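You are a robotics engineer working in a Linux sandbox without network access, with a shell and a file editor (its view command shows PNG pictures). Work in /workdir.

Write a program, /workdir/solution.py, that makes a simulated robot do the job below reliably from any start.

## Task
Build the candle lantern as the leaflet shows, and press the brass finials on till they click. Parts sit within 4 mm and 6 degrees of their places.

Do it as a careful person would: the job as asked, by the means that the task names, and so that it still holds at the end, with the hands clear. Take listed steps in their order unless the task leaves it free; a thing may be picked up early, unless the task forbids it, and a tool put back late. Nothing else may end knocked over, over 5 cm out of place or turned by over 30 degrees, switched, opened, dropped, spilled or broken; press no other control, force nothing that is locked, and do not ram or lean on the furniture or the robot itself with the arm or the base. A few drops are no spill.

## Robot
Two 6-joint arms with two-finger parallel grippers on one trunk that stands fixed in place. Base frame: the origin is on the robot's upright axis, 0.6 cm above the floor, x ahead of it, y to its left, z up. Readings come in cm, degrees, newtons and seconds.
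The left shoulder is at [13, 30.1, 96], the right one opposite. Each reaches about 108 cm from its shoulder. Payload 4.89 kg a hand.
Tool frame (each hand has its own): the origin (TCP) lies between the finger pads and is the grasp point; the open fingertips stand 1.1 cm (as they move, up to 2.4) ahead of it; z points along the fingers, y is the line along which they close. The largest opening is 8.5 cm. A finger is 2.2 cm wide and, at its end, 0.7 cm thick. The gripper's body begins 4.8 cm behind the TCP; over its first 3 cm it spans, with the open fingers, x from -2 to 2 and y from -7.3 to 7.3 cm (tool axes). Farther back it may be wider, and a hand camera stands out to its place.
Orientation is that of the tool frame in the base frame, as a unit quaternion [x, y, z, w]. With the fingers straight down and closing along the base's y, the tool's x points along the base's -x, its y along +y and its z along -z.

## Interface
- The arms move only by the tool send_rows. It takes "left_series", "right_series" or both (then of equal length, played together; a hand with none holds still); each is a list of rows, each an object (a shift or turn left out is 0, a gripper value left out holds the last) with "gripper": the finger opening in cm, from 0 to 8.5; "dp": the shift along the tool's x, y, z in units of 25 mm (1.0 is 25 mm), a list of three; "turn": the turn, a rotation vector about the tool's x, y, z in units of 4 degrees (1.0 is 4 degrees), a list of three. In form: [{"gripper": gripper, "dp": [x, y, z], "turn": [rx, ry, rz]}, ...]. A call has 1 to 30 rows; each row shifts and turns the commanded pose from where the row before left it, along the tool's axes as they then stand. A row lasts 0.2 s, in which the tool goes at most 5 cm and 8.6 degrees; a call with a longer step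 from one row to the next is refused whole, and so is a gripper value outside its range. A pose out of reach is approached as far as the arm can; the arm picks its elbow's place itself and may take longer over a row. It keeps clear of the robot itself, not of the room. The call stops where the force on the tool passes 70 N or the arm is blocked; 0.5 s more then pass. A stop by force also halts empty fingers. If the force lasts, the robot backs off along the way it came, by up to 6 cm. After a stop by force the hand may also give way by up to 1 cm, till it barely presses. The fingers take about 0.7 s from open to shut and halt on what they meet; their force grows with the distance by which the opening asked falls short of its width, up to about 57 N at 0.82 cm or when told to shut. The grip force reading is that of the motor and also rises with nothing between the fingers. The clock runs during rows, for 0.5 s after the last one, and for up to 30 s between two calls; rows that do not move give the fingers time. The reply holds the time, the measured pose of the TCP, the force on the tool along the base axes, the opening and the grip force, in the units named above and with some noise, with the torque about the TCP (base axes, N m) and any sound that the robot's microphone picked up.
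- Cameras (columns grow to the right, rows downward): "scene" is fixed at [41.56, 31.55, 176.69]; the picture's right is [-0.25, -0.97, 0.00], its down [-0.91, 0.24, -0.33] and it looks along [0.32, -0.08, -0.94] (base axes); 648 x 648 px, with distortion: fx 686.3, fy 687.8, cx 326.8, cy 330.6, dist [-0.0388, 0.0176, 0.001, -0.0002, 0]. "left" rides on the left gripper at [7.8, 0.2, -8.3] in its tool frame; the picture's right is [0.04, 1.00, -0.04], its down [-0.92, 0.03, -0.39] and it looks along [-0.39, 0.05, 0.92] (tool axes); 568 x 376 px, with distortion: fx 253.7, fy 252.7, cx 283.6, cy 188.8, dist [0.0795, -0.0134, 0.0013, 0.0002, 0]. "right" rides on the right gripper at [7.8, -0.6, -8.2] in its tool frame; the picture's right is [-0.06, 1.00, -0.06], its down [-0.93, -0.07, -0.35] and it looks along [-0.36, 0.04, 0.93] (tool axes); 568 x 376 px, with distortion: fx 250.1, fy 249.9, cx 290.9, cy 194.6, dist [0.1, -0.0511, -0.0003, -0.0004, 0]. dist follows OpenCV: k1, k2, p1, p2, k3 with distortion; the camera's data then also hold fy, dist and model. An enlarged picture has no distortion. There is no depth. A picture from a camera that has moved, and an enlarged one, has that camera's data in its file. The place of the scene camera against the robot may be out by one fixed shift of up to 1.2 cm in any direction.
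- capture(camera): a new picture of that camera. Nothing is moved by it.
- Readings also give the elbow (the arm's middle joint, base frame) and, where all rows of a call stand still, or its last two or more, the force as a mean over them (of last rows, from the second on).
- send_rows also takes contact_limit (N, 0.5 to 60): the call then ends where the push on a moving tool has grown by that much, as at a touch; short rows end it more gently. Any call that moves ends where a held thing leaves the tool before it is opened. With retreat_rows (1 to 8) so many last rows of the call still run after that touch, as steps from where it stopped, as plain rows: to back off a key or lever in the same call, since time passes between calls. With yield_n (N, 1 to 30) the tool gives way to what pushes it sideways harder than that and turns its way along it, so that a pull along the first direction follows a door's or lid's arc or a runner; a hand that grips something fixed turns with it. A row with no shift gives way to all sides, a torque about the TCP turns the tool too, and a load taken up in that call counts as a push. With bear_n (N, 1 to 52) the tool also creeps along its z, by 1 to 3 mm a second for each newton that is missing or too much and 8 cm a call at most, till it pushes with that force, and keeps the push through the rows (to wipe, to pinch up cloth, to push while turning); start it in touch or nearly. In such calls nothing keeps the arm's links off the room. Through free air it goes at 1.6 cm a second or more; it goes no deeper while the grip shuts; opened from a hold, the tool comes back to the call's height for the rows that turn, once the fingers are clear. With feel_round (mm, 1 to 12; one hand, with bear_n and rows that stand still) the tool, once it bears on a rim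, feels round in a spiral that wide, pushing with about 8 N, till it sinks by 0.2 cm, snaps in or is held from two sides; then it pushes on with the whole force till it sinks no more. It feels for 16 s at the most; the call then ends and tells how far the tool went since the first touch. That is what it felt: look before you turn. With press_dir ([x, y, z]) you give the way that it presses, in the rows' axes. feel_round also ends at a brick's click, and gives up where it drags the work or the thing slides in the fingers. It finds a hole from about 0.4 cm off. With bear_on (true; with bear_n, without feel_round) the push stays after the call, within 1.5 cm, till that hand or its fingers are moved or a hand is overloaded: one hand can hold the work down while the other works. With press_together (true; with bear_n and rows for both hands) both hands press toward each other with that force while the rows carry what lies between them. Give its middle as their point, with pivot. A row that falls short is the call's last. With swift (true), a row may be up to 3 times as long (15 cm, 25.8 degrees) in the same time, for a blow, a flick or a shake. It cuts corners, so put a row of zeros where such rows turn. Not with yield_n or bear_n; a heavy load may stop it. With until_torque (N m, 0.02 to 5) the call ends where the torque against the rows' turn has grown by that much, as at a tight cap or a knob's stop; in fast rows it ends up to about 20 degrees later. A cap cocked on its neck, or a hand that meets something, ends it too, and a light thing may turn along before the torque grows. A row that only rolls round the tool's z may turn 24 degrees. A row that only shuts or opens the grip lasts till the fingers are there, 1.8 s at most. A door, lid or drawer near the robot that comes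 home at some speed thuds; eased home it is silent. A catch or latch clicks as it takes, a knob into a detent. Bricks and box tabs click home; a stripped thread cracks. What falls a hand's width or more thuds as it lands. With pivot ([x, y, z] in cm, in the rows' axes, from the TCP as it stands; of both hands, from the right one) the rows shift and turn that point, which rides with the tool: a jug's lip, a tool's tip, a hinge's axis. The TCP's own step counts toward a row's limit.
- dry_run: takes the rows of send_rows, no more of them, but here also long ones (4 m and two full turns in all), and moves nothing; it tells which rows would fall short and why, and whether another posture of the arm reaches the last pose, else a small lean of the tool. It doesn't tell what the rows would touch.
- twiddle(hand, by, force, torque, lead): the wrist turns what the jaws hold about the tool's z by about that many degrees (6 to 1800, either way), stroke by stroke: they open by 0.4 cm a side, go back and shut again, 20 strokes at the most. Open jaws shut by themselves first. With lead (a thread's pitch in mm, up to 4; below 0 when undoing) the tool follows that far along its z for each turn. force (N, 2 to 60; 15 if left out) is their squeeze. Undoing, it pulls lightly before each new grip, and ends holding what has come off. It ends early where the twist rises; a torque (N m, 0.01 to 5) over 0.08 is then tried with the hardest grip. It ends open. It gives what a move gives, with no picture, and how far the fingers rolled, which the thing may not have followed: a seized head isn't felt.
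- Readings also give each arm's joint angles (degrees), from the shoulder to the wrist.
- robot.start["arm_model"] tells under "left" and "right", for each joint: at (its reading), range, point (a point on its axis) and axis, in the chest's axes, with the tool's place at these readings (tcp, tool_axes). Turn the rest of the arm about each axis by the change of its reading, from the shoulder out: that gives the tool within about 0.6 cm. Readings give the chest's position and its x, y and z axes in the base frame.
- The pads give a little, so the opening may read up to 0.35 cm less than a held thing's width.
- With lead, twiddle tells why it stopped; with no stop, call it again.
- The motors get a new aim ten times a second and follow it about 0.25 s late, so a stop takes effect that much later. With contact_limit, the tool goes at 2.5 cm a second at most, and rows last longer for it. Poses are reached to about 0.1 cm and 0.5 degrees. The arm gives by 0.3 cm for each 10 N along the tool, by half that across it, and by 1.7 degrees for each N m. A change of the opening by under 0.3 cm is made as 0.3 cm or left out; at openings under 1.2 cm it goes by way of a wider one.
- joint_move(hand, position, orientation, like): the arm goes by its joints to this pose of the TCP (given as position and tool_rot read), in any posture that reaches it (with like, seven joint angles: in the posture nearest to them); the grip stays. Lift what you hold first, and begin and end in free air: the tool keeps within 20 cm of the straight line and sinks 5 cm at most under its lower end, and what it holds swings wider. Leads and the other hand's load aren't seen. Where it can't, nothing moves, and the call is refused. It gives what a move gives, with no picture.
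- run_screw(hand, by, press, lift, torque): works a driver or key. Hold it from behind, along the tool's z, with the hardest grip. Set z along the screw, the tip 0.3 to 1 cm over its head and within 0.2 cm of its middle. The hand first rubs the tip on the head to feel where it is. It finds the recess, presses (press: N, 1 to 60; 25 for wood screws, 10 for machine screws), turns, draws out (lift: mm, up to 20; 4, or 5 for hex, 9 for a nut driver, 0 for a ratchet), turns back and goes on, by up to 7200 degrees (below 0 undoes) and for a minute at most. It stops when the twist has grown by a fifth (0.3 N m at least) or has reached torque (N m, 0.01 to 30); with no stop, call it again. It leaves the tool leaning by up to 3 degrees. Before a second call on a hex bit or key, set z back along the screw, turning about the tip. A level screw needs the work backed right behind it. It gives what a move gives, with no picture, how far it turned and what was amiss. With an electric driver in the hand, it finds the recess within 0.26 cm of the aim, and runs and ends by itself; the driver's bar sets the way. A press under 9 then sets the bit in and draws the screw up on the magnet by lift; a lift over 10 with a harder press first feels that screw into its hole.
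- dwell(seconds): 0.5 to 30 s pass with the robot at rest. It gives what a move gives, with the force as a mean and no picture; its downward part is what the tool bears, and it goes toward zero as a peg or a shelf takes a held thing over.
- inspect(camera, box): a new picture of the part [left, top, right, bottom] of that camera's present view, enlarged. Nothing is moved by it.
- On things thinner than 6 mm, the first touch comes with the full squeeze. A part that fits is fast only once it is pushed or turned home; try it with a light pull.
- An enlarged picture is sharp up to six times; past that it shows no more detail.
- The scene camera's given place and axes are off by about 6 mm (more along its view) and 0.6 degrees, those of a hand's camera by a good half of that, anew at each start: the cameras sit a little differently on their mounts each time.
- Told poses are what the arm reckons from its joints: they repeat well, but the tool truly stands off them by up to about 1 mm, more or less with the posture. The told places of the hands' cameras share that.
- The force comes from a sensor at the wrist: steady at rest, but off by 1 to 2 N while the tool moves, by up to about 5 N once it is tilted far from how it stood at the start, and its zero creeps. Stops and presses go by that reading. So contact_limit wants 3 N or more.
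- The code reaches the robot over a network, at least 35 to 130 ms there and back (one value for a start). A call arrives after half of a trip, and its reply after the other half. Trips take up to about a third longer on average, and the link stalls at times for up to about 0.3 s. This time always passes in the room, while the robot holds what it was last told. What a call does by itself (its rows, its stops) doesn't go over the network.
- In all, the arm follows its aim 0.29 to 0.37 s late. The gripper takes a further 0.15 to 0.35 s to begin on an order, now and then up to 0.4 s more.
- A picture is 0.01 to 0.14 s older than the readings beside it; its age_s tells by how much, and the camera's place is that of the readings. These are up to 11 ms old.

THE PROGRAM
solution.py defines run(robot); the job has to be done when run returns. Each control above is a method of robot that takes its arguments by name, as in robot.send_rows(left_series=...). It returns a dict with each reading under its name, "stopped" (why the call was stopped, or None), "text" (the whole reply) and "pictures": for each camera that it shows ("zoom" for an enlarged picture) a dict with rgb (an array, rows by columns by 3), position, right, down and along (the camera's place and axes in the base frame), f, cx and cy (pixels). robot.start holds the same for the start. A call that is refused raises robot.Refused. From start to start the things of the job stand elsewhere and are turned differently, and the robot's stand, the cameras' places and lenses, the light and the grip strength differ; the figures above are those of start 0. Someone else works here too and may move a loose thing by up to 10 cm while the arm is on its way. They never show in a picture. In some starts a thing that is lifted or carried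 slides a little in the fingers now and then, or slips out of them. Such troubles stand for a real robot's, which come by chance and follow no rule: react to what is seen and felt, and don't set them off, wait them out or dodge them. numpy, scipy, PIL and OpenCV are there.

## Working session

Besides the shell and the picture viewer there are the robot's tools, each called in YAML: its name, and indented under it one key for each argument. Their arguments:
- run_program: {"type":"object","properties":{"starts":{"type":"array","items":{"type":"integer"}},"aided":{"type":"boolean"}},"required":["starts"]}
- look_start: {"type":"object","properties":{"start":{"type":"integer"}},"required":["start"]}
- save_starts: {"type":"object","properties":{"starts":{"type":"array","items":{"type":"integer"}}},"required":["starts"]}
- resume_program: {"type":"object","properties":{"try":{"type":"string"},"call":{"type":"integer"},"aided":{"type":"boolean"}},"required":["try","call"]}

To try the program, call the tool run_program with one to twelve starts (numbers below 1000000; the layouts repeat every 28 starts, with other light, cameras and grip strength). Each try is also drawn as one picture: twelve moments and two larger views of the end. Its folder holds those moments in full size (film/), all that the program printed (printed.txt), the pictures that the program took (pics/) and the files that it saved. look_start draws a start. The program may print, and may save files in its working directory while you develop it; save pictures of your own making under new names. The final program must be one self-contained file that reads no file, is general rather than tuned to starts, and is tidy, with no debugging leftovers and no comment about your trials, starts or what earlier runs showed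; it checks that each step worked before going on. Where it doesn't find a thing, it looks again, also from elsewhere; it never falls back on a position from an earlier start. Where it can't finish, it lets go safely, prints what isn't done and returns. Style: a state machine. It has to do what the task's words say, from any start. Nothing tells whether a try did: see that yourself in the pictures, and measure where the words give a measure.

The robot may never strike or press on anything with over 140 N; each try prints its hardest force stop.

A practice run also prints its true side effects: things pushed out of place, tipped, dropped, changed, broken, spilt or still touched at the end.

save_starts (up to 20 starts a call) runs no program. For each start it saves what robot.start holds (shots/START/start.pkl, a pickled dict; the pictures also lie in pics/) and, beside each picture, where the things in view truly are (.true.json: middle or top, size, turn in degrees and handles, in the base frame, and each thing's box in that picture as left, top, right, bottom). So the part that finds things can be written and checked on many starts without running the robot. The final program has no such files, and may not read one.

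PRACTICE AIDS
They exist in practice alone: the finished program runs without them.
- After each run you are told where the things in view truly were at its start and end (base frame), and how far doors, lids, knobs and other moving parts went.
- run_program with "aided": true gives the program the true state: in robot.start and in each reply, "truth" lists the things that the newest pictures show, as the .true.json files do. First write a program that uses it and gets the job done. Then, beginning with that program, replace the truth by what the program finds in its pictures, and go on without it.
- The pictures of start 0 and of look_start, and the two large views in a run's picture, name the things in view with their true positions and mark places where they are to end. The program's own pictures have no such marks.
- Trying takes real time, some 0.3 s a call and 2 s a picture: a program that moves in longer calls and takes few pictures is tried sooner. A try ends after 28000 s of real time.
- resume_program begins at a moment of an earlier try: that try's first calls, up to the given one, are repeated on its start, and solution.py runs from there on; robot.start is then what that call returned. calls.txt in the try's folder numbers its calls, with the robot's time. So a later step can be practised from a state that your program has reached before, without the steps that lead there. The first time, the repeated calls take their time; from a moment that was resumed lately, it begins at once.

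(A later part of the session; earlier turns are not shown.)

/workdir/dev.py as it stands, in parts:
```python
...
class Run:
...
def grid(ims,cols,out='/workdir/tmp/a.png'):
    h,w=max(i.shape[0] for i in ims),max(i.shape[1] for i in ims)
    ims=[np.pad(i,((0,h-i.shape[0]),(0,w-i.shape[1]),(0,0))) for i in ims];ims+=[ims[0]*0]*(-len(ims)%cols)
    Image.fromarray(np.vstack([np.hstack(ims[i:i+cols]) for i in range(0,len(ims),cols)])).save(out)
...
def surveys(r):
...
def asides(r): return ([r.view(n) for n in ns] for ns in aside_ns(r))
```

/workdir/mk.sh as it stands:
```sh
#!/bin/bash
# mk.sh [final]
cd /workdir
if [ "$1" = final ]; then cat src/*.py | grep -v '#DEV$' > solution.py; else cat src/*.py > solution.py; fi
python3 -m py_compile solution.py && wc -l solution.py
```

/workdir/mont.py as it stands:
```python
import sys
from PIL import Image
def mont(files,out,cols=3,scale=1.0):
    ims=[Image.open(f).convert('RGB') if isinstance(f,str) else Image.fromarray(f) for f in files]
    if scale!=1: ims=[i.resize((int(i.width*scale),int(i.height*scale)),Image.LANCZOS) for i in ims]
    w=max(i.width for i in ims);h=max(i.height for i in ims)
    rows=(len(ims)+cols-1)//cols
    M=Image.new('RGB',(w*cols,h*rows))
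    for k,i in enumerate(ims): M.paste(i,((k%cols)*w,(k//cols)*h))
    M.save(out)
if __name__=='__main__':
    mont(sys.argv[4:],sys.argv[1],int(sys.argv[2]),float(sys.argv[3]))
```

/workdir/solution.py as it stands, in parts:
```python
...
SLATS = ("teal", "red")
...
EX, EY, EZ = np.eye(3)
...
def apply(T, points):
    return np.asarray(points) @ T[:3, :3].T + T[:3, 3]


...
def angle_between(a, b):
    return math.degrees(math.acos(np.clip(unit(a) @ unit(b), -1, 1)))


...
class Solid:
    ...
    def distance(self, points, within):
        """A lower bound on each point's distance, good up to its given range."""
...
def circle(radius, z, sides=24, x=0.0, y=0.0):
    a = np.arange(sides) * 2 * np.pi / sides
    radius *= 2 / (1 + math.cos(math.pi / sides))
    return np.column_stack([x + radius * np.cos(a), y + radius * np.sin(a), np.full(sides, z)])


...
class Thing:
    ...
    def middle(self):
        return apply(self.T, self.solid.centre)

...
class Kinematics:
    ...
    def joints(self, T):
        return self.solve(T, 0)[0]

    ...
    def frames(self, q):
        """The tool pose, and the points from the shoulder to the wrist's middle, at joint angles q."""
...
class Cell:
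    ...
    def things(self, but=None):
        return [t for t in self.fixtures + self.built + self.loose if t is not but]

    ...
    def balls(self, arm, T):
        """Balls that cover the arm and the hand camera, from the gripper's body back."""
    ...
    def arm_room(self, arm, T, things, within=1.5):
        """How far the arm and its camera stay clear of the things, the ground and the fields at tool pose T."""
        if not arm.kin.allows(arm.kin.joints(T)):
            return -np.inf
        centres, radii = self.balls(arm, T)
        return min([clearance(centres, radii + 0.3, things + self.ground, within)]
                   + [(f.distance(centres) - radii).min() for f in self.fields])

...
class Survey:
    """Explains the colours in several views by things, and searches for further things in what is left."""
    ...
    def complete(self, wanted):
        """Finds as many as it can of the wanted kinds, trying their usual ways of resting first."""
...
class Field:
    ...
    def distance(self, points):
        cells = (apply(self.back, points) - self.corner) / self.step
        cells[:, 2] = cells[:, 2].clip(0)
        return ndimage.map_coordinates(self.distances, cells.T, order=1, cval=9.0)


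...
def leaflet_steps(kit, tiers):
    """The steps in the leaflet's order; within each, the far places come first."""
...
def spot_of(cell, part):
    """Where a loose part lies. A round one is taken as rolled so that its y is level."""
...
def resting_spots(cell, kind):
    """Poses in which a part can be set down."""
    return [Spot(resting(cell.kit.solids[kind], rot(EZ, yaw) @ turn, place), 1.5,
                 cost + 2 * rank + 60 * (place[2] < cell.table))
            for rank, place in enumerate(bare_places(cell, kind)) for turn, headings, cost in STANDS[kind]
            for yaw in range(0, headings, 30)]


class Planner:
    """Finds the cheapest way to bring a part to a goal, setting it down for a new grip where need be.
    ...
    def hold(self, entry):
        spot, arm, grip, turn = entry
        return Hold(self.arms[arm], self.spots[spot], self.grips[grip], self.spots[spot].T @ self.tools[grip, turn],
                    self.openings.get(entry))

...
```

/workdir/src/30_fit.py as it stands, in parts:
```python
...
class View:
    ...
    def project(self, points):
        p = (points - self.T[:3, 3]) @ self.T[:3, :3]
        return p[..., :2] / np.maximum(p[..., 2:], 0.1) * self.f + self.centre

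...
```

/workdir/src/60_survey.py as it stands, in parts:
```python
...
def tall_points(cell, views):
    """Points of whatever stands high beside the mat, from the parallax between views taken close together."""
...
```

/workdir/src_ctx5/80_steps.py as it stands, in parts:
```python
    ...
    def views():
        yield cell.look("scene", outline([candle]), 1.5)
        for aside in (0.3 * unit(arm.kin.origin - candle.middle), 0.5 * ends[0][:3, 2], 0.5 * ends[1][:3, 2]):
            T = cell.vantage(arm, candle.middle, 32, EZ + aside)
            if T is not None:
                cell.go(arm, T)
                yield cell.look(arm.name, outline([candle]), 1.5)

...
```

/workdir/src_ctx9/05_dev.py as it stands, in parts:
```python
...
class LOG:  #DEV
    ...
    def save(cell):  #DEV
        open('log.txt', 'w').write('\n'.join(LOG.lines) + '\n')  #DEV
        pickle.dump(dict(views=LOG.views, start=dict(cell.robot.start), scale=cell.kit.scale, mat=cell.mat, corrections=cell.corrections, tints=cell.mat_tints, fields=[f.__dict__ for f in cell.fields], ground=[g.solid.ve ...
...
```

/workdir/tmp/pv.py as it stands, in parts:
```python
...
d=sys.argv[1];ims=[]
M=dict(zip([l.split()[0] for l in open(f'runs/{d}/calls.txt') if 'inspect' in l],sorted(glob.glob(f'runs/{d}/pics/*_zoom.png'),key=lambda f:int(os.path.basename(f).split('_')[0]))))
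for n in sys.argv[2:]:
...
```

View /workdir/tmp/a.png

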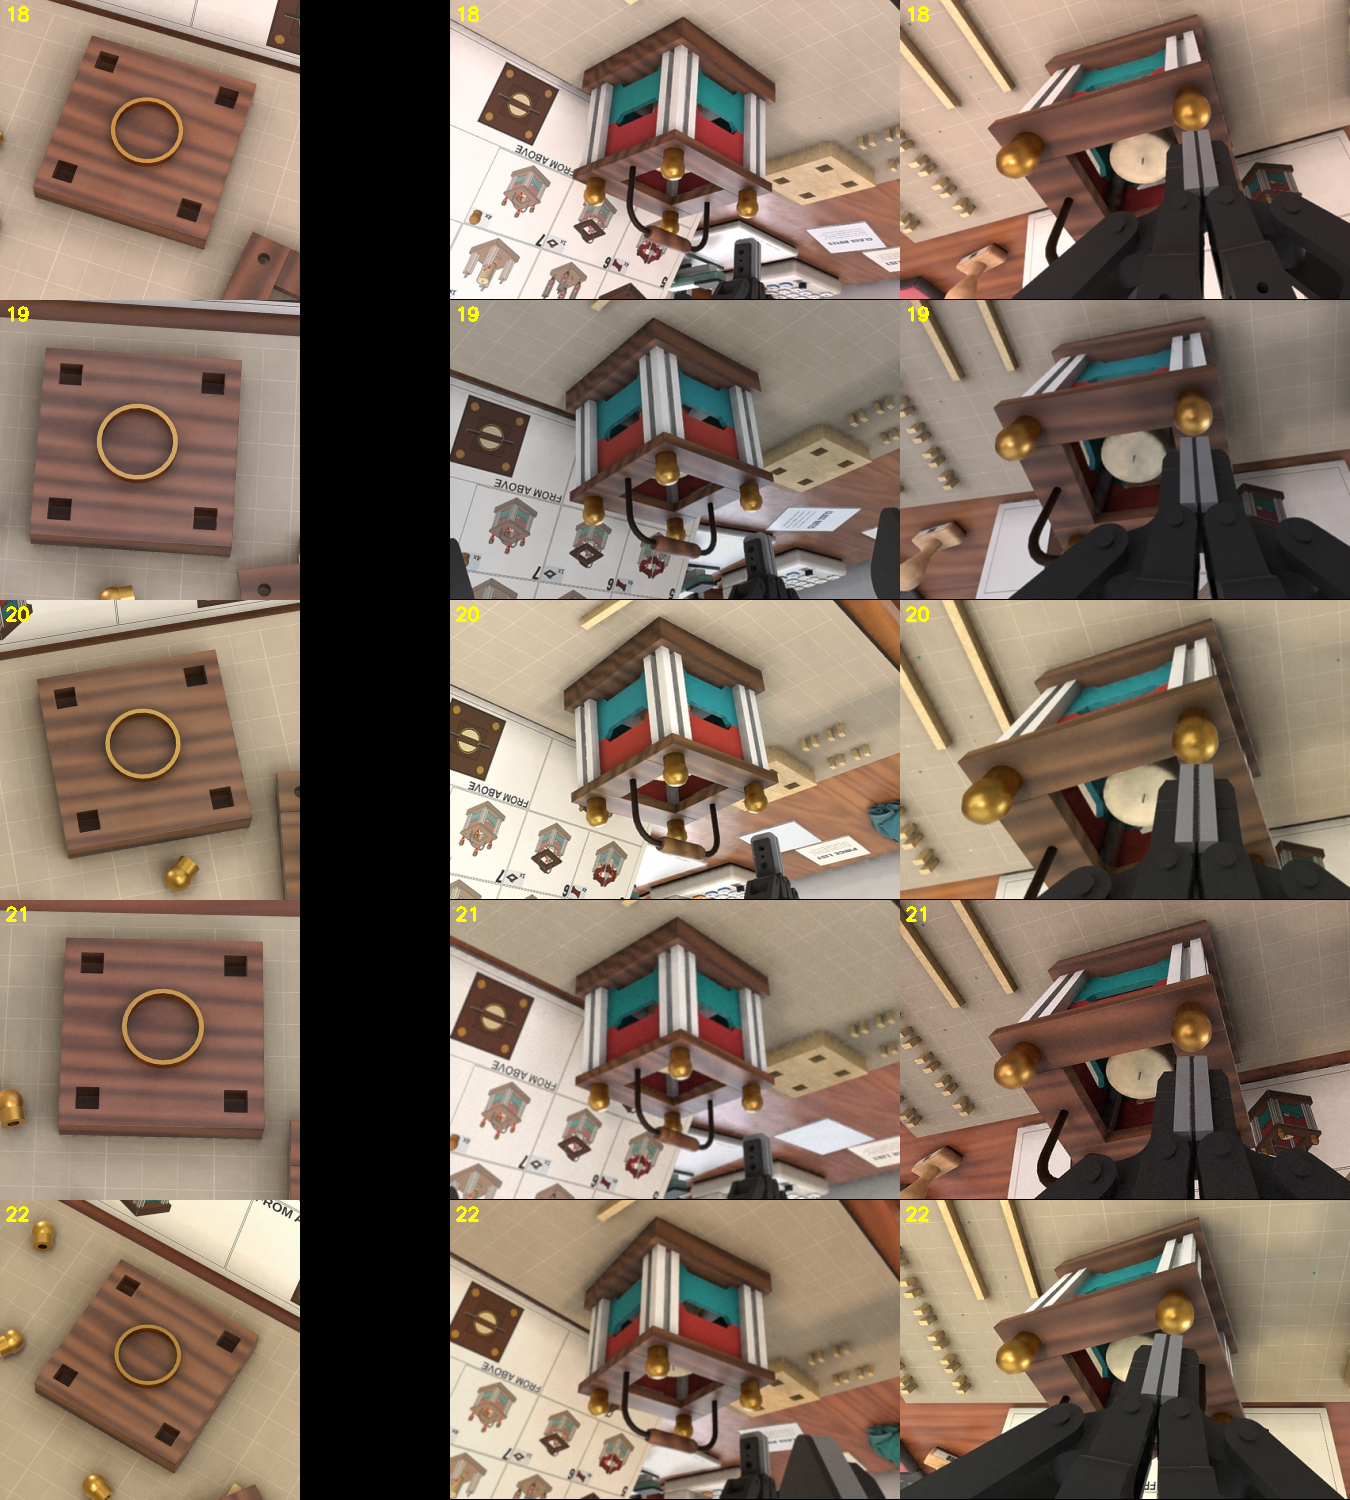

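run_program:
  starts: [23,24,25,26,27]

```text
start 23: the program ran to its end; ended at 898 s after 420 calls; force stops 0; side effects: none; picture: runs/038_start23/film.png
truly, at the start (base frame, cm): grooved post middle [97.1, 28.8, 82.8], turned 77.0 degrees; grooved post middle [95.9, 23.2, 82.8], turned 77.0 degrees; grooved post middle [91.0, 30.2, 82.8], turned 77.0 degrees; grooved post middle [89.7, 24.5, 82.8], turned 77.0 degrees; red slat middle [83.3, 30.6, 78.4], turned 79.0 degrees; red slat middle [80.4, -26.6, 78.4], turned -103.0 degrees; red slat middle [74.0, -25.2, 78.4], turned 77.0 degrees; red slat middle [87.0, -26.8, 78.4], turned -105.0 degrees; teal slat middle [83.7, -27.4, 78.4], turned -103.0 degrees; teal slat middle [77.2, -25.9, 78.4], turned -103.0 degrees; teal slat middle [70.8, -24.5, 78.4], turned 77.0 degrees; teal slat middle [78.9, 29.9, 78.4], turned 78.0 degrees; pillar candle middle [73.4, 29.1, 79.9], turned -170.0 degrees; lantern top middle [71.5, -9.7, 80.6], turned -165.0 degrees; brass finial middle [94.8, 16.9, 77.2], turned 78.0 degrees; brass finial middle [79.6, 15.7, 77.2], turned -27.0 degrees
truly, at the end (base frame, cm): grooved post middle [84.8, 8.2, 83.0], turned 61.0 degrees; grooved post middle [93.6, 3.4, 83.0], turned 62.0 degrees; grooved post middle [80.0, -0.6, 83.0], turned -28.0 degrees; grooved post middle [88.8, -5.4, 83.0], turned 61.0 degrees; red slat middle [84.4, -3.0, 80.7], turned -29.0 degrees; red slat middle [82.4, 3.8, 80.7], turned 62.0 degrees; red slat middle [91.2, -1.0, 80.7], turned 62.0 degrees; teal slat middle [91.2, -1.0, 85.1], turned 62.0 degrees; teal slat middle [89.2, 5.8, 85.1], turned 151.0 degrees; teal slat middle [84.4, -3.0, 85.1], turned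 -29.0 degrees; pillar candle middle [86.9, 1.4, 82.3], turned 155.0 degrees; lantern top middle [86.8, 1.3, 90.9], turned 61.0 degrees; brass finial middle [84.8, 8.2, 89.6], turned 175.0 degrees; brass finial middle [93.6, 3.4, 89.6], turned 82.0 degrees; brass finial middle [88.8, -5.4, 89.6], turned -142.0 degrees; brass finial middle [80.0, -0.6, 89.6], turned 155.0 degrees
The lantern is built, and all four finials clicked.

start 24: the program ran to its end; ended at 1030 s after 487 calls; force stops 0; side effects: none; picture: runs/038_start24/film.png
truly, at the start (base frame, cm): grooved post middle [90.4, 43.0, 83.6], turned -87.0 degrees; grooved post middle [90.2, 37.3, 83.6], turned -4.0 degrees; grooved post middle [84.2, 43.2, 83.6], turned 88.0 degrees; grooved post middle [84.0, 37.5, 83.6], turned 88.0 degrees; red slat middle [90.8, -13.5, 79.3], turned -92.0 degrees; red slat middle [77.8, -14.6, 79.3], turned 91.0 degrees; red slat middle [78.0, 40.6, 79.3], turned 88.0 degrees; red slat middle [74.8, -13.0, 79.3], turned -92.0 degrees; teal slat middle [87.6, -13.4, 79.3], turned -92.0 degrees; teal slat middle [84.4, -13.3, 79.3], turned 88.0 degrees; teal slat middle [72.3, 40.9, 79.3], turned -95.0 degrees; teal slat middle [81.2, -13.2, 79.3], turned 88.0 degrees; pillar candle middle [68.2, 20.1, 80.8], turned -162.0 degrees; lantern top middle [72.2, 1.5, 81.5], turned -163.0 degrees; brass finial middle [92.6, 29.1, 78.2], turned -65.0 degrees; brass finial middle [76.3, 25.2, 78.2], turned 178.0 degrees
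truly, at the end (base frame, cm): grooved post middle [81.0, 19.9, 83.8], turned 178.0 degrees; grooved post middle [90.8, 19.5, 83.8], turned -3.0 degrees; grooved post middle [80.6, 10.1, 83.8], turned -2.0 degrees; grooved post middle [90.4, 9.7, 83.8], turned 89.0 degrees; red slat middle [80.8, 15.0, 81.6], turned -92.0 degrees; red slat middle [90.6, 14.6, 81.6], turned 88.0 degrees; red slat middle [85.5, 9.9, 81.6], turned -2.0 degrees; red slat middle [85.9, 19.7, 81.6], turned -2.0 degrees; teal slat middle [80.8, 15.0, 85.9], turned 88.0 degrees; teal slat middle [85.9, 19.7, 85.9], turned 178.0 degrees; teal slat middle [90.6, 14.6, 85.9], turned 88.0 degrees; teal slat middle [85.6, 9.9, 85.9], turned 178.0 degrees; pillar candle middle [85.7, 14.8, 83.1], turned -167.0 degrees; lantern top middle [85.7, 14.8, 91.5], turned 88.0 degrees; brass finial middle [90.8, 19.5, 90.3], turned 125.0 degrees; brass finial middle [80.6, 10.1, 90.3], turned 146.0 degrees
carry: the part slipped out of the fingers
carry: the part slipped out of the fingers
The lantern is built, and all four finials clicked.

start 25: the program ran to its end; ended at 756 s after 394 calls; force stops 0; side effects: none; picture: runs/038_start25/film.png
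truly, at the start (base frame, cm): grooved post middle [85.7, 49.6, 84.8], turned 90.0 degrees; grooved post middle [85.9, 43.8, 84.8], turned 92.0 degrees; grooved post middle [79.3, 49.4, 84.8], turned 92.0 degrees; grooved post middle [79.5, 43.6, 84.8], turned 92.0 degrees; red slat middle [89.9, -8.5, 80.3], turned -88.0 degrees; red slat middle [83.3, -8.7, 80.3], turned -88.0 degrees; red slat middle [75.7, -7.3, 80.3], turned 103.0 degrees; red slat middle [86.6, -8.6, 80.3], turned -88.0 degrees; teal slat middle [68.1, 44.6, 80.3], turned 96.0 degrees; teal slat middle [78.6, -10.9, 80.3], turned 90.0 degrees; teal slat middle [72.2, -7.8, 80.3], turned 95.0 degrees; teal slat middle [73.1, 46.3, 80.3], turned 92.0 degrees; pillar candle middle [62.8, 49.2, 81.9], turned 168.0 degrees; lantern top middle [71.0, 4.8, 82.6], turned 92.0 degrees; brass finial middle [84.0, 54.5, 79.1], turned 114.0 degrees; brass finial middle [73.0, 32.0, 79.3], turned -160.0 degrees
truly, at the end (base frame, cm): grooved post middle [77.9, 15.2, 84.9], turned 1.0 degrees; grooved post middle [87.9, 25.5, 84.9], turned 91.0 degrees; grooved post middle [77.8, 25.3, 84.9], turned 1.0 degrees; grooved post middle [88.0, 15.3, 84.9], turned 91.0 degrees; red slat middle [77.9, 20.2, 82.6], turned -89.0 degrees; red slat middle [83.0, 15.3, 82.6], turned 1.0 degrees; red slat middle [88.0, 20.4, 82.6], turned 90.0 degrees; red slat middle [82.9, 25.4, 82.6], turned 1.0 degrees; teal slat middle [82.8, 25.4, 87.1], turned 0.0 degrees; teal slat middle [77.8, 20.2, 87.1], turned 91.0 degrees; teal slat middle [88.0, 20.4, 87.1], turned 91.0 degrees; teal slat middle [83.0, 15.2, 87.1], turned 0.0 degrees; pillar candle middle [83.0, 20.4, 84.2], turned 139.0 degrees; lantern top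 middle [82.9, 20.4, 92.9], turned 91.0 degrees; brass finial middle [77.9, 15.2, 91.6], turned -173.0 degrees; brass finial middle [87.9, 25.5, 91.6], turned 128.0 degrees
The lantern is built, and all four finials clicked.

start 26: the program ran to its end; ended at 1131 s after 550 calls; force stops 0; side effects: none; picture: runs/038_start26/film.png
truly, at the start (base frame, cm): grooved post middle [94.5, 37.8, 83.8], turned 83.0 degrees; grooved post middle [93.9, 32.2, 83.8], turned 83.0 degrees; grooved post middle [88.5, 38.4, 83.8], turned 83.0 degrees; grooved post middle [87.9, 32.9, 83.8], turned 83.0 degrees; teal slat middle [90.4, -17.7, 79.5], turned 83.0 degrees; teal slat middle [72.1, -15.3, 79.5], turned 82.0 degrees; teal slat middle [81.0, -16.6, 79.5], turned 83.0 degrees; teal slat middle [76.8, 36.4, 79.5], turned -105.0 degrees; red slat middle [84.1, -17.0, 79.5], turned 83.0 degrees; red slat middle [87.3, -17.4, 79.5], turned 83.0 degrees; red slat middle [77.9, -16.3, 79.5], turned 83.0 degrees; red slat middle [82.2, 36.4, 79.5], turned -97.0 degrees; pillar candle middle [96.2, 23.4, 81.0], turned -15.0 degrees; lantern top middle [75.5, -3.6, 81.7], turned 173.0 degrees; brass finial middle [83.5, 26.2, 78.6], turned -26.0 degrees; brass finial middle [83.2, 22.2, 78.4], turned 64.0 degrees
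truly, at the end (base frame, cm): grooved post middle [79.4, 16.3, 84.0], turned 83.0 degrees; grooved post middle [89.0, 15.2, 84.0], turned 83.0 degrees; grooved post middle [78.2, 6.7, 84.0], turned -7.0 degrees; grooved post middle [87.8, 5.5, 84.0], turned 83.0 degrees; teal slat middle [78.8, 11.5, 81.7], turned 83.0 degrees; teal slat middle [88.4, 10.4, 81.7], turned 83.0 degrees; teal slat middle [84.2, 15.7, 81.7], turned 173.0 degrees; teal slat middle [83.0, 6.2, 81.7], turned 173.0 degrees; red slat middle [84.3, 15.8, 86.0], turned 173.0 degrees; red slat middle [78.8, 11.5, 86.0], turned -97.0 degrees; red slat middle [88.4, 10.3, 86.0], turned 83.0 degrees; red slat middle [83.1, 6.2, 86.0], turned 173.0 degrees; pillar candle middle [83.6, 11.0, 83.3], turned -20.0 degrees; lantern top middle [83.6, 11.0, 91.6], turned 83.0 degrees; brass finial middle [89.0, 15.2, 90.3], turned 27.0 degrees; brass finial middle [78.2, 6.7, 90.3], turned 149.0 degrees
carry: the part slipped out of the fingers
put: the finial did not go in
put: the finial did not go in
The lantern is built, and all four finials clicked.

start 27: the program ran to its end; ended at 1175 s after 463 calls; force stops 0; side effects: none; picture: runs/038_start27/film.png
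truly, at the start (base frame, cm): grooved post middle [91.4, 44.7, 82.8], turned 87.0 degrees; grooved post middle [91.1, 39.0, 82.8], turned 87.0 degrees; grooved post middle [85.3, 44.9, 82.8], turned 87.0 degrees; grooved post middle [85.0, 39.3, 82.8], turned 87.0 degrees; teal slat middle [78.2, -11.1, 78.5], turned 87.0 degrees; teal slat middle [84.6, -11.4, 78.5], turned 87.0 degrees; teal slat middle [81.4, -11.3, 78.5], turned -93.0 degrees; teal slat middle [79.0, 42.4, 78.5], turned 87.0 degrees; red slat middle [87.8, -11.6, 78.5], turned 87.0 degrees; red slat middle [75.0, -10.9, 78.5], turned -93.0 degrees; red slat middle [91.0, -11.7, 78.5], turned 87.0 degrees; red slat middle [75.8, 42.6, 78.5], turned 87.0 degrees; pillar candle middle [67.5, 20.0, 80.0], turned 61.0 degrees; lantern top middle [73.8, 1.8, 80.7], turned 81.0 degrees; brass finial middle [88.8, 32.4, 77.3], turned -59.0 degrees; brass finial middle [82.9, 28.1, 77.3], turned 150.0 degrees
truly, at the end (base frame, cm): grooved post middle [81.6, 21.8, 83.0], turned -3.0 degrees; grooved post middle [91.4, 21.3, 83.0], turned 88.0 degrees; grooved post middle [81.1, 12.0, 83.0], turned -3.0 degrees; grooved post middle [90.9, 11.5, 83.0], turned 87.0 degrees; teal slat middle [91.2, 16.4, 80.7], turned 87.0 degrees; teal slat middle [81.4, 16.9, 80.7], turned 87.0 degrees; teal slat middle [86.5, 21.5, 80.7], turned -3.0 degrees; teal slat middle [86.0, 11.8, 80.7], turned -3.0 degrees; red slat middle [86.4, 21.5, 85.0], turned 177.0 degrees; red slat middle [91.2, 16.4, 85.0], turned -93.0 degrees; red slat middle [91.0, -11.7, 78.5], turned 87.0 degrees; red slat middle [86.0, 11.8, 85.0], turned -3.0 degrees; pillar candle middle [86.3, 16.6, 82.3], turned 62.0 degrees; lantern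 top middle [73.8, 1.8, 80.7], turned 81.0 degrees; brass finial middle [88.9, 32.5, 77.3], turned 30.0 degrees; brass finial middle [82.8, 27.9, 77.3], turned -122.0 degrees
nudge: there is no way to bring a red slat to its place
nudge: there is no way to bring a red slat to its place
nudge: there is no way to bring a red slat to its place
nudge: there is no way to bring a red slat to its place
nudge: there is no way to bring a red slat to its place
nudge: there is no way to bring a red slat to its place
nudge: there is no way to bring a red slat to its place
nudge: there is no way to bring a red slat to its place
nudge: there is no way to bring a red slat to its place
Not done: 1 x red slat not put in, 1 x top not put in, 4 x finial not put in.
```

```bash
cd /workdir && cp solution.py tmp/solution_9of10.py && rm -rf src_9of10 && cp -r src src_9of10 && cat > tmp/endv.py <<'EOF'
from dev import *
ims=[]
for d in sys.argv[1:]:
    Z=sorted(glob.glob(f'runs/{d}/pics/*_zoom.png'),key=lambda f:int(os.path.basename(f).split('_')[0]))
    im=np.array(Image.open(Z[-1]).convert('RGB'))[::-1,::-1]
    k=min(450/im.shape[1],300/im.shape[0]);im=cv2.resize(im,None,fx=k,fy=k,interpolation=cv2.INTER_AREA);cv2.putText(im,d[9:],(5,20),0,0.6,(255,0,255),2);ims.append(im)
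grid(ims,min(3,(len(ims)+1)//2),'tmp/b.png')
EOF
./py tmp/endv.py 038_start23 038_start24 038_start25 038_start26
```

```text
(no output)
```

View /workdir/runs/038_start27/film.png

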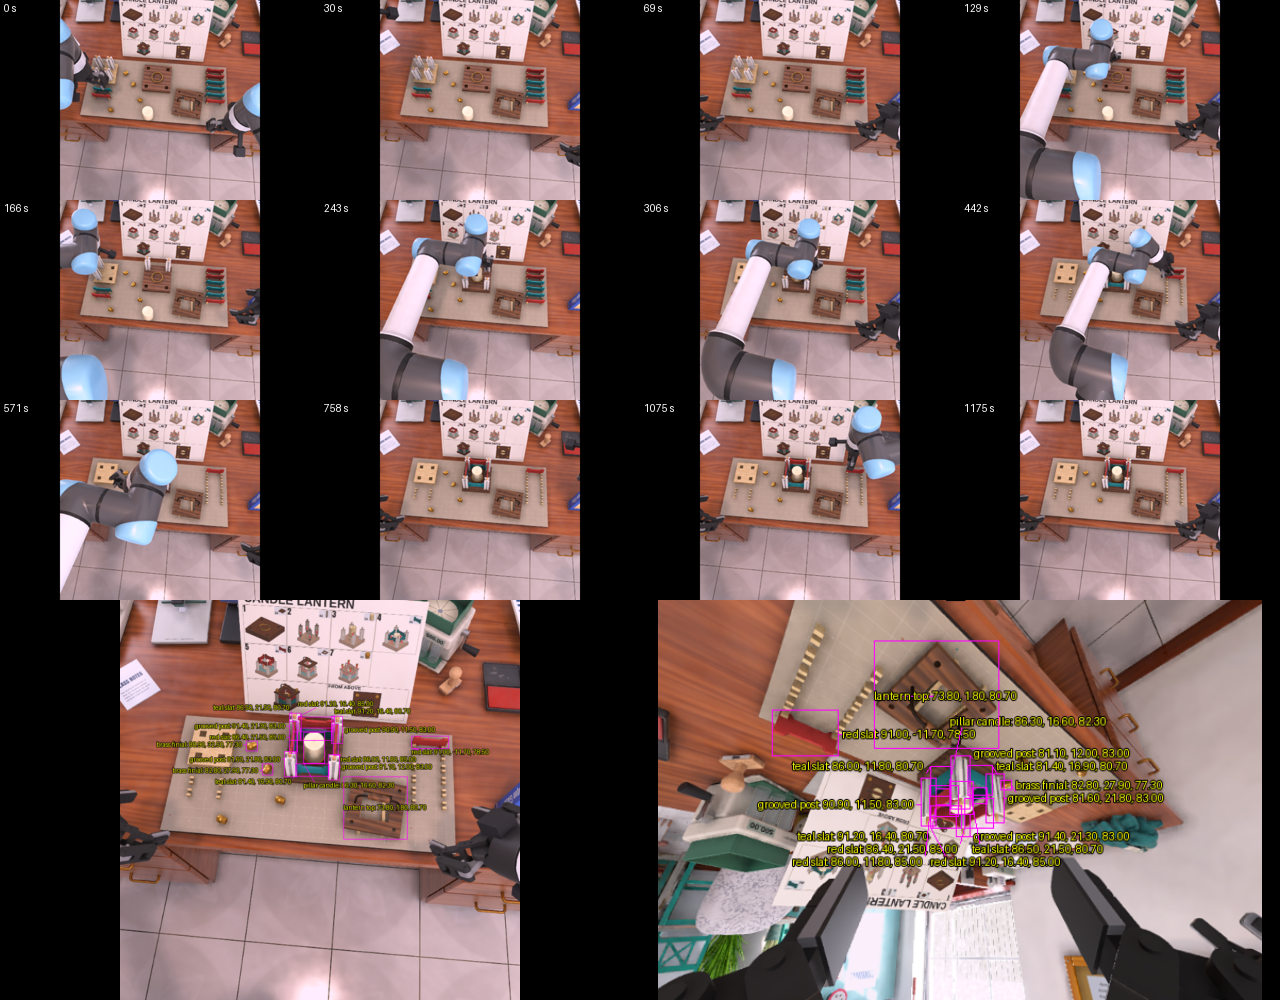

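View /workdir/tmp/b.png

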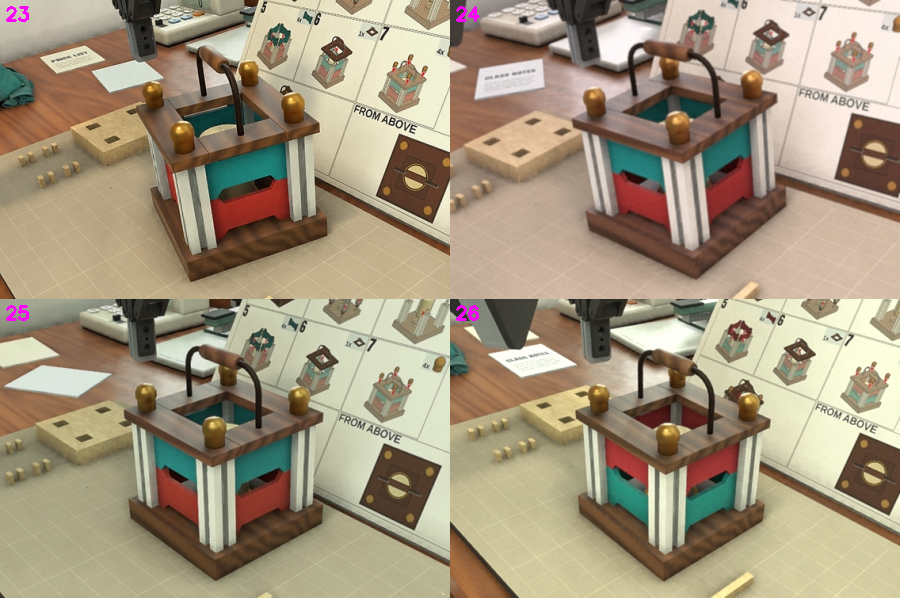

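```bash
cd /workdir && cat inj.sh; ls runs/038_start27/pics | sed -n 7,12p; cat runs/038_start27/pics/005_zoom.json | head -c 900; awk '$1<=75 {printf "%s:%s ", $1, substr($4,1,1)}' runs/038_start27/calls.txt
```

```text
#!/bin/bash
# usage: inj.sh "teal=0.7, red=0.7" DECAY LATEST STOP
./mk.sh && sed -i "s/INJECT, rng, DECAY, LATEST, STOP = dict(), None, 0.4, 28, None/INJECT, rng, DECAY, LATEST, STOP = dict($1), None, $2, $3, '$4'/" solution.py && grep -n "DECAY, LATEST" solution.py
001_zoom.json
001_zoom.png
005_zoom.json
005_zoom.png
006_zoom.json
006_zoom.png
{"position": [76.72, 19.74, 109.79], "right": [0.9518, 0.1181, 0.2831], "down": [0.0966, -0.9914, 0.0888], "along": [0.2912, -0.0572, -0.955], "f": 369.1, "cx": 258.8, "cy": 140.7, "age_s": 0.091}1:i 2:s 3:s 4:i 5:i 6:s 7:s 8:i 9:i 10:s 11:i 12:i 13:s 14:i 15:i 16:i 17:i 18:i 19:i 20:s 21:i 22:s 23:i 24:s 25:i 26:s 27:i 28:s 29:i 30:s 31:i 32:s 33:i 34:s 35:i 36:s 37:s 38:i 39:s 40:i 41:s 42:i 43:s 44:i 45:s 46:i 47:s 48:i 49:i 50:i 51:i 52:s 53:i 54:s 55:s 56:s 57:s 58:s 59:i 60:i 61:s 62:s 63:s 64:s 65:i 66:i 67:s 68:i 69:s 70:s 71:s 72:s 73:s 74:i 75:i 
```

```bash
cd /workdir && ./inj.sh "" 0.4 28 post
```

```text
2783 solution.py
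116:    INJECT, rng, DECAY, LATEST, STOP = dict(), None, 0.4, 28, 'post'  #DEV
```

run_program:
  starts: [27]

```text
start 27: the program ran to its end; ended at 99 s after 51 calls; force stops 0; side effects: none; picture: runs/039_start27/film.png
truly, at the start (base frame, cm): grooved post middle [91.4, 44.7, 82.8], turned 87.0 degrees; grooved post middle [91.1, 39.0, 82.8], turned 87.0 degrees; grooved post middle [85.3, 44.9, 82.8], turned 87.0 degrees; grooved post middle [85.0, 39.3, 82.8], turned 87.0 degrees; teal slat middle [78.2, -11.1, 78.5], turned 87.0 degrees; teal slat middle [84.6, -11.4, 78.5], turned 87.0 degrees; teal slat middle [81.4, -11.3, 78.5], turned -93.0 degrees; teal slat middle [79.0, 42.4, 78.5], turned 87.0 degrees; red slat middle [87.8, -11.6, 78.5], turned 87.0 degrees; red slat middle [75.0, -10.9, 78.5], turned -93.0 degrees; red slat middle [91.0, -11.7, 78.5], turned 87.0 degrees; red slat middle [75.8, 42.6, 78.5], turned 87.0 degrees; pillar candle middle [67.5, 20.0, 80.0], turned 61.0 degrees; lantern top middle [73.8, 1.8, 80.7], turned 81.0 degrees; brass finial middle [88.8, 32.4, 77.3], turned -59.0 degrees; brass finial middle [82.9, 28.1, 77.3], turned 150.0 degrees
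truly, at the end (base frame, cm): grooved post middle [91.4, 44.7, 82.8], turned 87.0 degrees; grooved post middle [91.1, 39.0, 82.8], turned 87.0 degrees; grooved post middle [85.3, 44.9, 82.8], turned 87.0 degrees; grooved post middle [85.0, 39.3, 82.8], turned 87.0 degrees; teal slat middle [78.2, -11.1, 78.5], turned 87.0 degrees; teal slat middle [84.6, -11.4, 78.5], turned 87.0 degrees; teal slat middle [81.4, -11.3, 78.5], turned -93.0 degrees; teal slat middle [79.0, 42.4, 78.5], turned 87.0 degrees; red slat middle [87.8, -11.6, 78.5], turned 87.0 degrees; red slat middle [75.0, -10.9, 78.5], turned -93.0 degrees; red slat middle [91.0, -11.7, 78.5], turned 87.0 degrees; red slat middle [75.8, 42.6, 78.5], turned 87.0 degrees; pillar candle middle [67.5, 20.0, 80.0], turned 61.0 degrees; lantern top middle [73.8, 1.8, 80.7], turned 81.0 degrees; brass finial middle [88.8, 32.4, 77.3], turned -59.0 degrees; brass finial middle [82.9, 28.1, 77.3], turned 150.0 degrees
tiers [ 0.039 -0.081]
Not done: 4 x post not put in, 1 x candle not put in, 4 x teal slat not put in, 4 x red slat not put in, 1 x top not put in, 4 x finial not put in.
t 68 n 51 cpu 78
```

```bash
cd /workdir && cp tmp/solution_9of10.py solution.py && grep " aside \| stock " runs/039_start27/log.txt | cut -c1-200; cat tmp/first.py; cat > tmp/v.py <<'EOF'
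from dev import *
r=Run('039_start27');b,c,views=next(surveys(r))
for v in views:
    if v.camera=='scene': v.T=v.told@c.corrections['scene']
s=Survey(c,views,c.things());found=s.complete([st.kind for st in leaflet_steps(c.kit,('teal','red'))]+['rack'])
pickle.dump([(t.kind,t.T,tuple(t.rest)) for t in found],open('tmp/f27.pkl','wb'))
c.loose=[t for t in found if t.kind!='rack']
f=c.fields[1];h=f.filled.sum(2)*f.step
im=cv2.applyColorMap(np.uint8(h.clip(0,40)*6),cv2.COLORMAP_TURBO)[...,::-1];im[h==0]=255
im=cv2.resize(np.ascontiguousarray(im[::-1,::-1]),None,fx=6,fy=6,interpolation=cv2.INTER_NEAREST)
def px(p):
    q=(apply(inv(c.mat),p)-f.corner)/f.step;return int((h.shape[1]-q[1])*6),int((h.shape[0]-q[0])*6)
parts=sorted([p for p in c.loose if p.kind in SLATS and apply(inv(c.mat),p.middle)[1]<0],key=lambda p:-p.middle[0]);p=parts[0]
c.loose=[t for t in c.loose if t not in parts[1:]]
P=Planner(c,p.kind,[spot_of(c,p)],resting_spots(c,p.kind));best={}
for a,g,t in np.argwhere(np.isfinite(P.costs[0])):
    arm,spot,grip,T,_=P.hold((0,a,g,t))
    key=(arm.name,round(angle_between(T[:3,2],-EZ)/9)*9*np.sign(T[1,2]));d=c.arm_room(arm,T,c.things(but=p))
    if key not in best or d>best[key][0]: best[key]=(d,arm,T)
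for k,(d,arm,T) in sorted(best.items()): print(k,round(d,1),arm.kin.joints(T).round(),apply(inv(c.mat),arm.kin.frames(arm.kin.joints(T))[1][2:]).round().tolist())
d,arm,T=max(best.values(),key=lambda b:b[0])
for cc,rr in zip(*c.balls(arm,T)):
    d=f.distance(cc[None])[0]-rr
    cv2.circle(im,px(cc),int(rr/f.step*6),(255,0,0) if d<0 else (0,0,0),1)
print(h[:,:45].max())
ims=[cv2.resize(v.rgb,(380,252)) for v in [x for x in views if x.camera=='right'][:2]+[list(asides(r))[1][0]]]
Image.fromarray(np.vstack([im,np.hstack(ims)])).save('tmp/a.png')
EOF
./py tmp/v.py
```

```text
25 33 aside 43 [15.4, 16.55, 17.87] [78.85, 79.45, 80.14] [37.11, 37.63, 38.34]
42 57 aside 517 [-18.27, -11.51, 17.87] [-69.17, -62.19, 80.14] [14.01, 15.36, 38.34]
50 68 stock 0 [('top', [-11.7, -15.4, 4.4], (0.84, 1591, 0.76, False)), ('candle', [-18.9, 2.5, 3.7], (0.91, 519, 0.77, False)), ('post', [-2.3, 22.6, 6.6], (0.82, 1015, 0.72, False)), ('post', [3.8, 
from dev import *
# first survey of runs, again
WANT=['top','candle','rack']+['post','teal','red','finial']*4
for name in sys.argv[1:]:
    r=Run(name);b,c,views=next(surveys(r));t0=time.time()
    s=Survey(c,views,c.things());f=s.complete(WANT)
    print(name,len(f),round(time.time()-t0),list((collections.Counter(WANT)-collections.Counter(t.kind for t in f)).elements()),[(t.kind,apply(inv(c.mat),t.middle).round().tolist(),t.dbg) for t in f if t.dbg[0]<.72 or t.dbg[2]<.3],dict(collections.Counter(r[0] for r in REJ)),flush=True);REJ.clear()
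('left', np.float64(-54.0)) 1.5 [ 10.  83.  23. 116.  37. 102.] [[-40.0, 16.0, 25.0], [-2.0, 11.0, 14.0], [-4.0, -2.0, 14.0], [6.0, -3.0, 16.0]]
('right', np.float64(-0.0)) 1.5 [ 12.  73.  22.  96.  90. 105.] [[-38.0, -52.0, 32.0], [-0.0, -42.0, 29.0], [-4.0, -29.0, 29.0], [6.0, -26.0, 29.0]]
('right', np.float64(9.0)) -1.5 [ 10.  69.  31. 103.  81. -77.] [[-39.0, -54.0, 35.0], [-1.0, -45.0, 28.0], [-4.0, -32.0, 28.0], [6.0, -30.0, 29.0]]
('right', np.float64(18.0)) -2.5 [  9.  68.  34. 107.  73. -78.] [[-39.0, -54.0, 36.0], [-1.0, -46.0, 27.0], [-4.0, -33.0, 27.0], [6.0, -31.0, 28.0]]
('right', np.float64(27.0)) -5.4 [  4.  64.  44. 113.  63. -82.] [[-39.0, -58.0, 38.0], [-2.0, -53.0, 25.0], [-4.0, -40.0, 25.0], [6.0, -39.0, 26.0]]
('right', np.float64(36.0)) -5.4 [  0.  63.  50. 116.  54. -87.] [[-40.0, -61.0, 39.0], [-4.0, -59.0, 24.0], [-4.0, -45.0, 24.0], [6.0, -45.0, 24.0]]
('right', np.float64(45.0)) -5.4 [ -2.  64.  52. 117.  45. -89.] [[-39.0, -62.0, 38.0], [-4.0, -61.0, 21.0], [-4.0, -48.0, 21.0], [6.0, -48.0, 22.0]]
('right', np.float64(54.0)) -5.4 [ -5.  67.  54. 118.  36.  86.] [[-38.0, -64.0, 37.0], [-5.0, -66.0, 17.0], [-4.0, -52.0, 17.0], [6.0, -53.0, 16.0]]
36.0
```

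View /workdir/tmp/a.png

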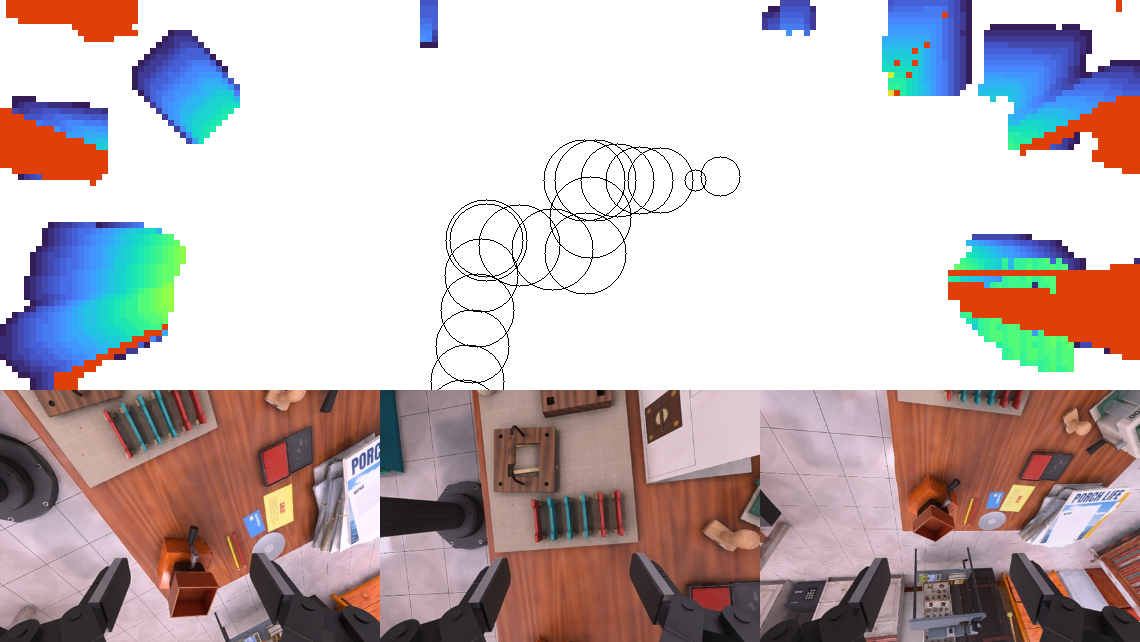

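```bash
cd /workdir && cat > tmp/v2.py <<'EOF'
from dev import *
r=Run('039_start27');b,c,views=next(surveys(r))
A=list(asides(r))[1]
P=tall_points(c,A);Q=apply(inv(c.mat),P);print(len(Q),np.percentile(Q,(0,5,50,95,100),axis=0).round(1))
print(Q[Q[:,2]>20].round(1)[:20])
ims=[]
for v in [x for x in views if x.camera=='right'][:2]+[A[0],views[-3]]:
    im=v.rgb.copy();print(apply(inv(c.mat),v.T[:3,3]).round(1))
    for p,q in zip(v.project(P),Q): cv2.circle(im,tuple(p.round().astype(int)),1,(0,255,0) if q[2]<20 else (255,255,0),-1)
    for z in range(0,37,6):
        p=v.project(apply(c.mat,(-9,-55,z)));cv2.putText(im,str(z),tuple(p.round().astype(int)),0,.4,(0,255,255),1)
    ims.append(cv2.resize(im,None,fx=376/im.shape[0],fy=376/im.shape[0]))
d='038_start27'
M=dict(zip([l.split()[0] for l in open(f'runs/{d}/calls.txt') if 'inspect' in l],sorted(glob.glob(f'runs/{d}/pics/*_zoom.png'),key=lambda f:int(os.path.basename(f).split('_')[0]))))
ims+=[np.array(Image.open(M[n]).convert('RGB')) for n in ('38','44')]
grid(ims,2)
EOF
./py tmp/v2.py
```

```text
474 [[-18.3 -69.2  14. ]
 [-17.4 -68.   14.2]
 [-12.1 -62.6  15.3]
 [ -7.  -56.9  16.5]
 [ -6.2 -55.9  17.2]]
[]
[ -5.9 -29.9  40.4]
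[  0.8 -27.7  35.8]
[-16.  -22.5  47.8]
[-46.8  -5.1  97. ]
```

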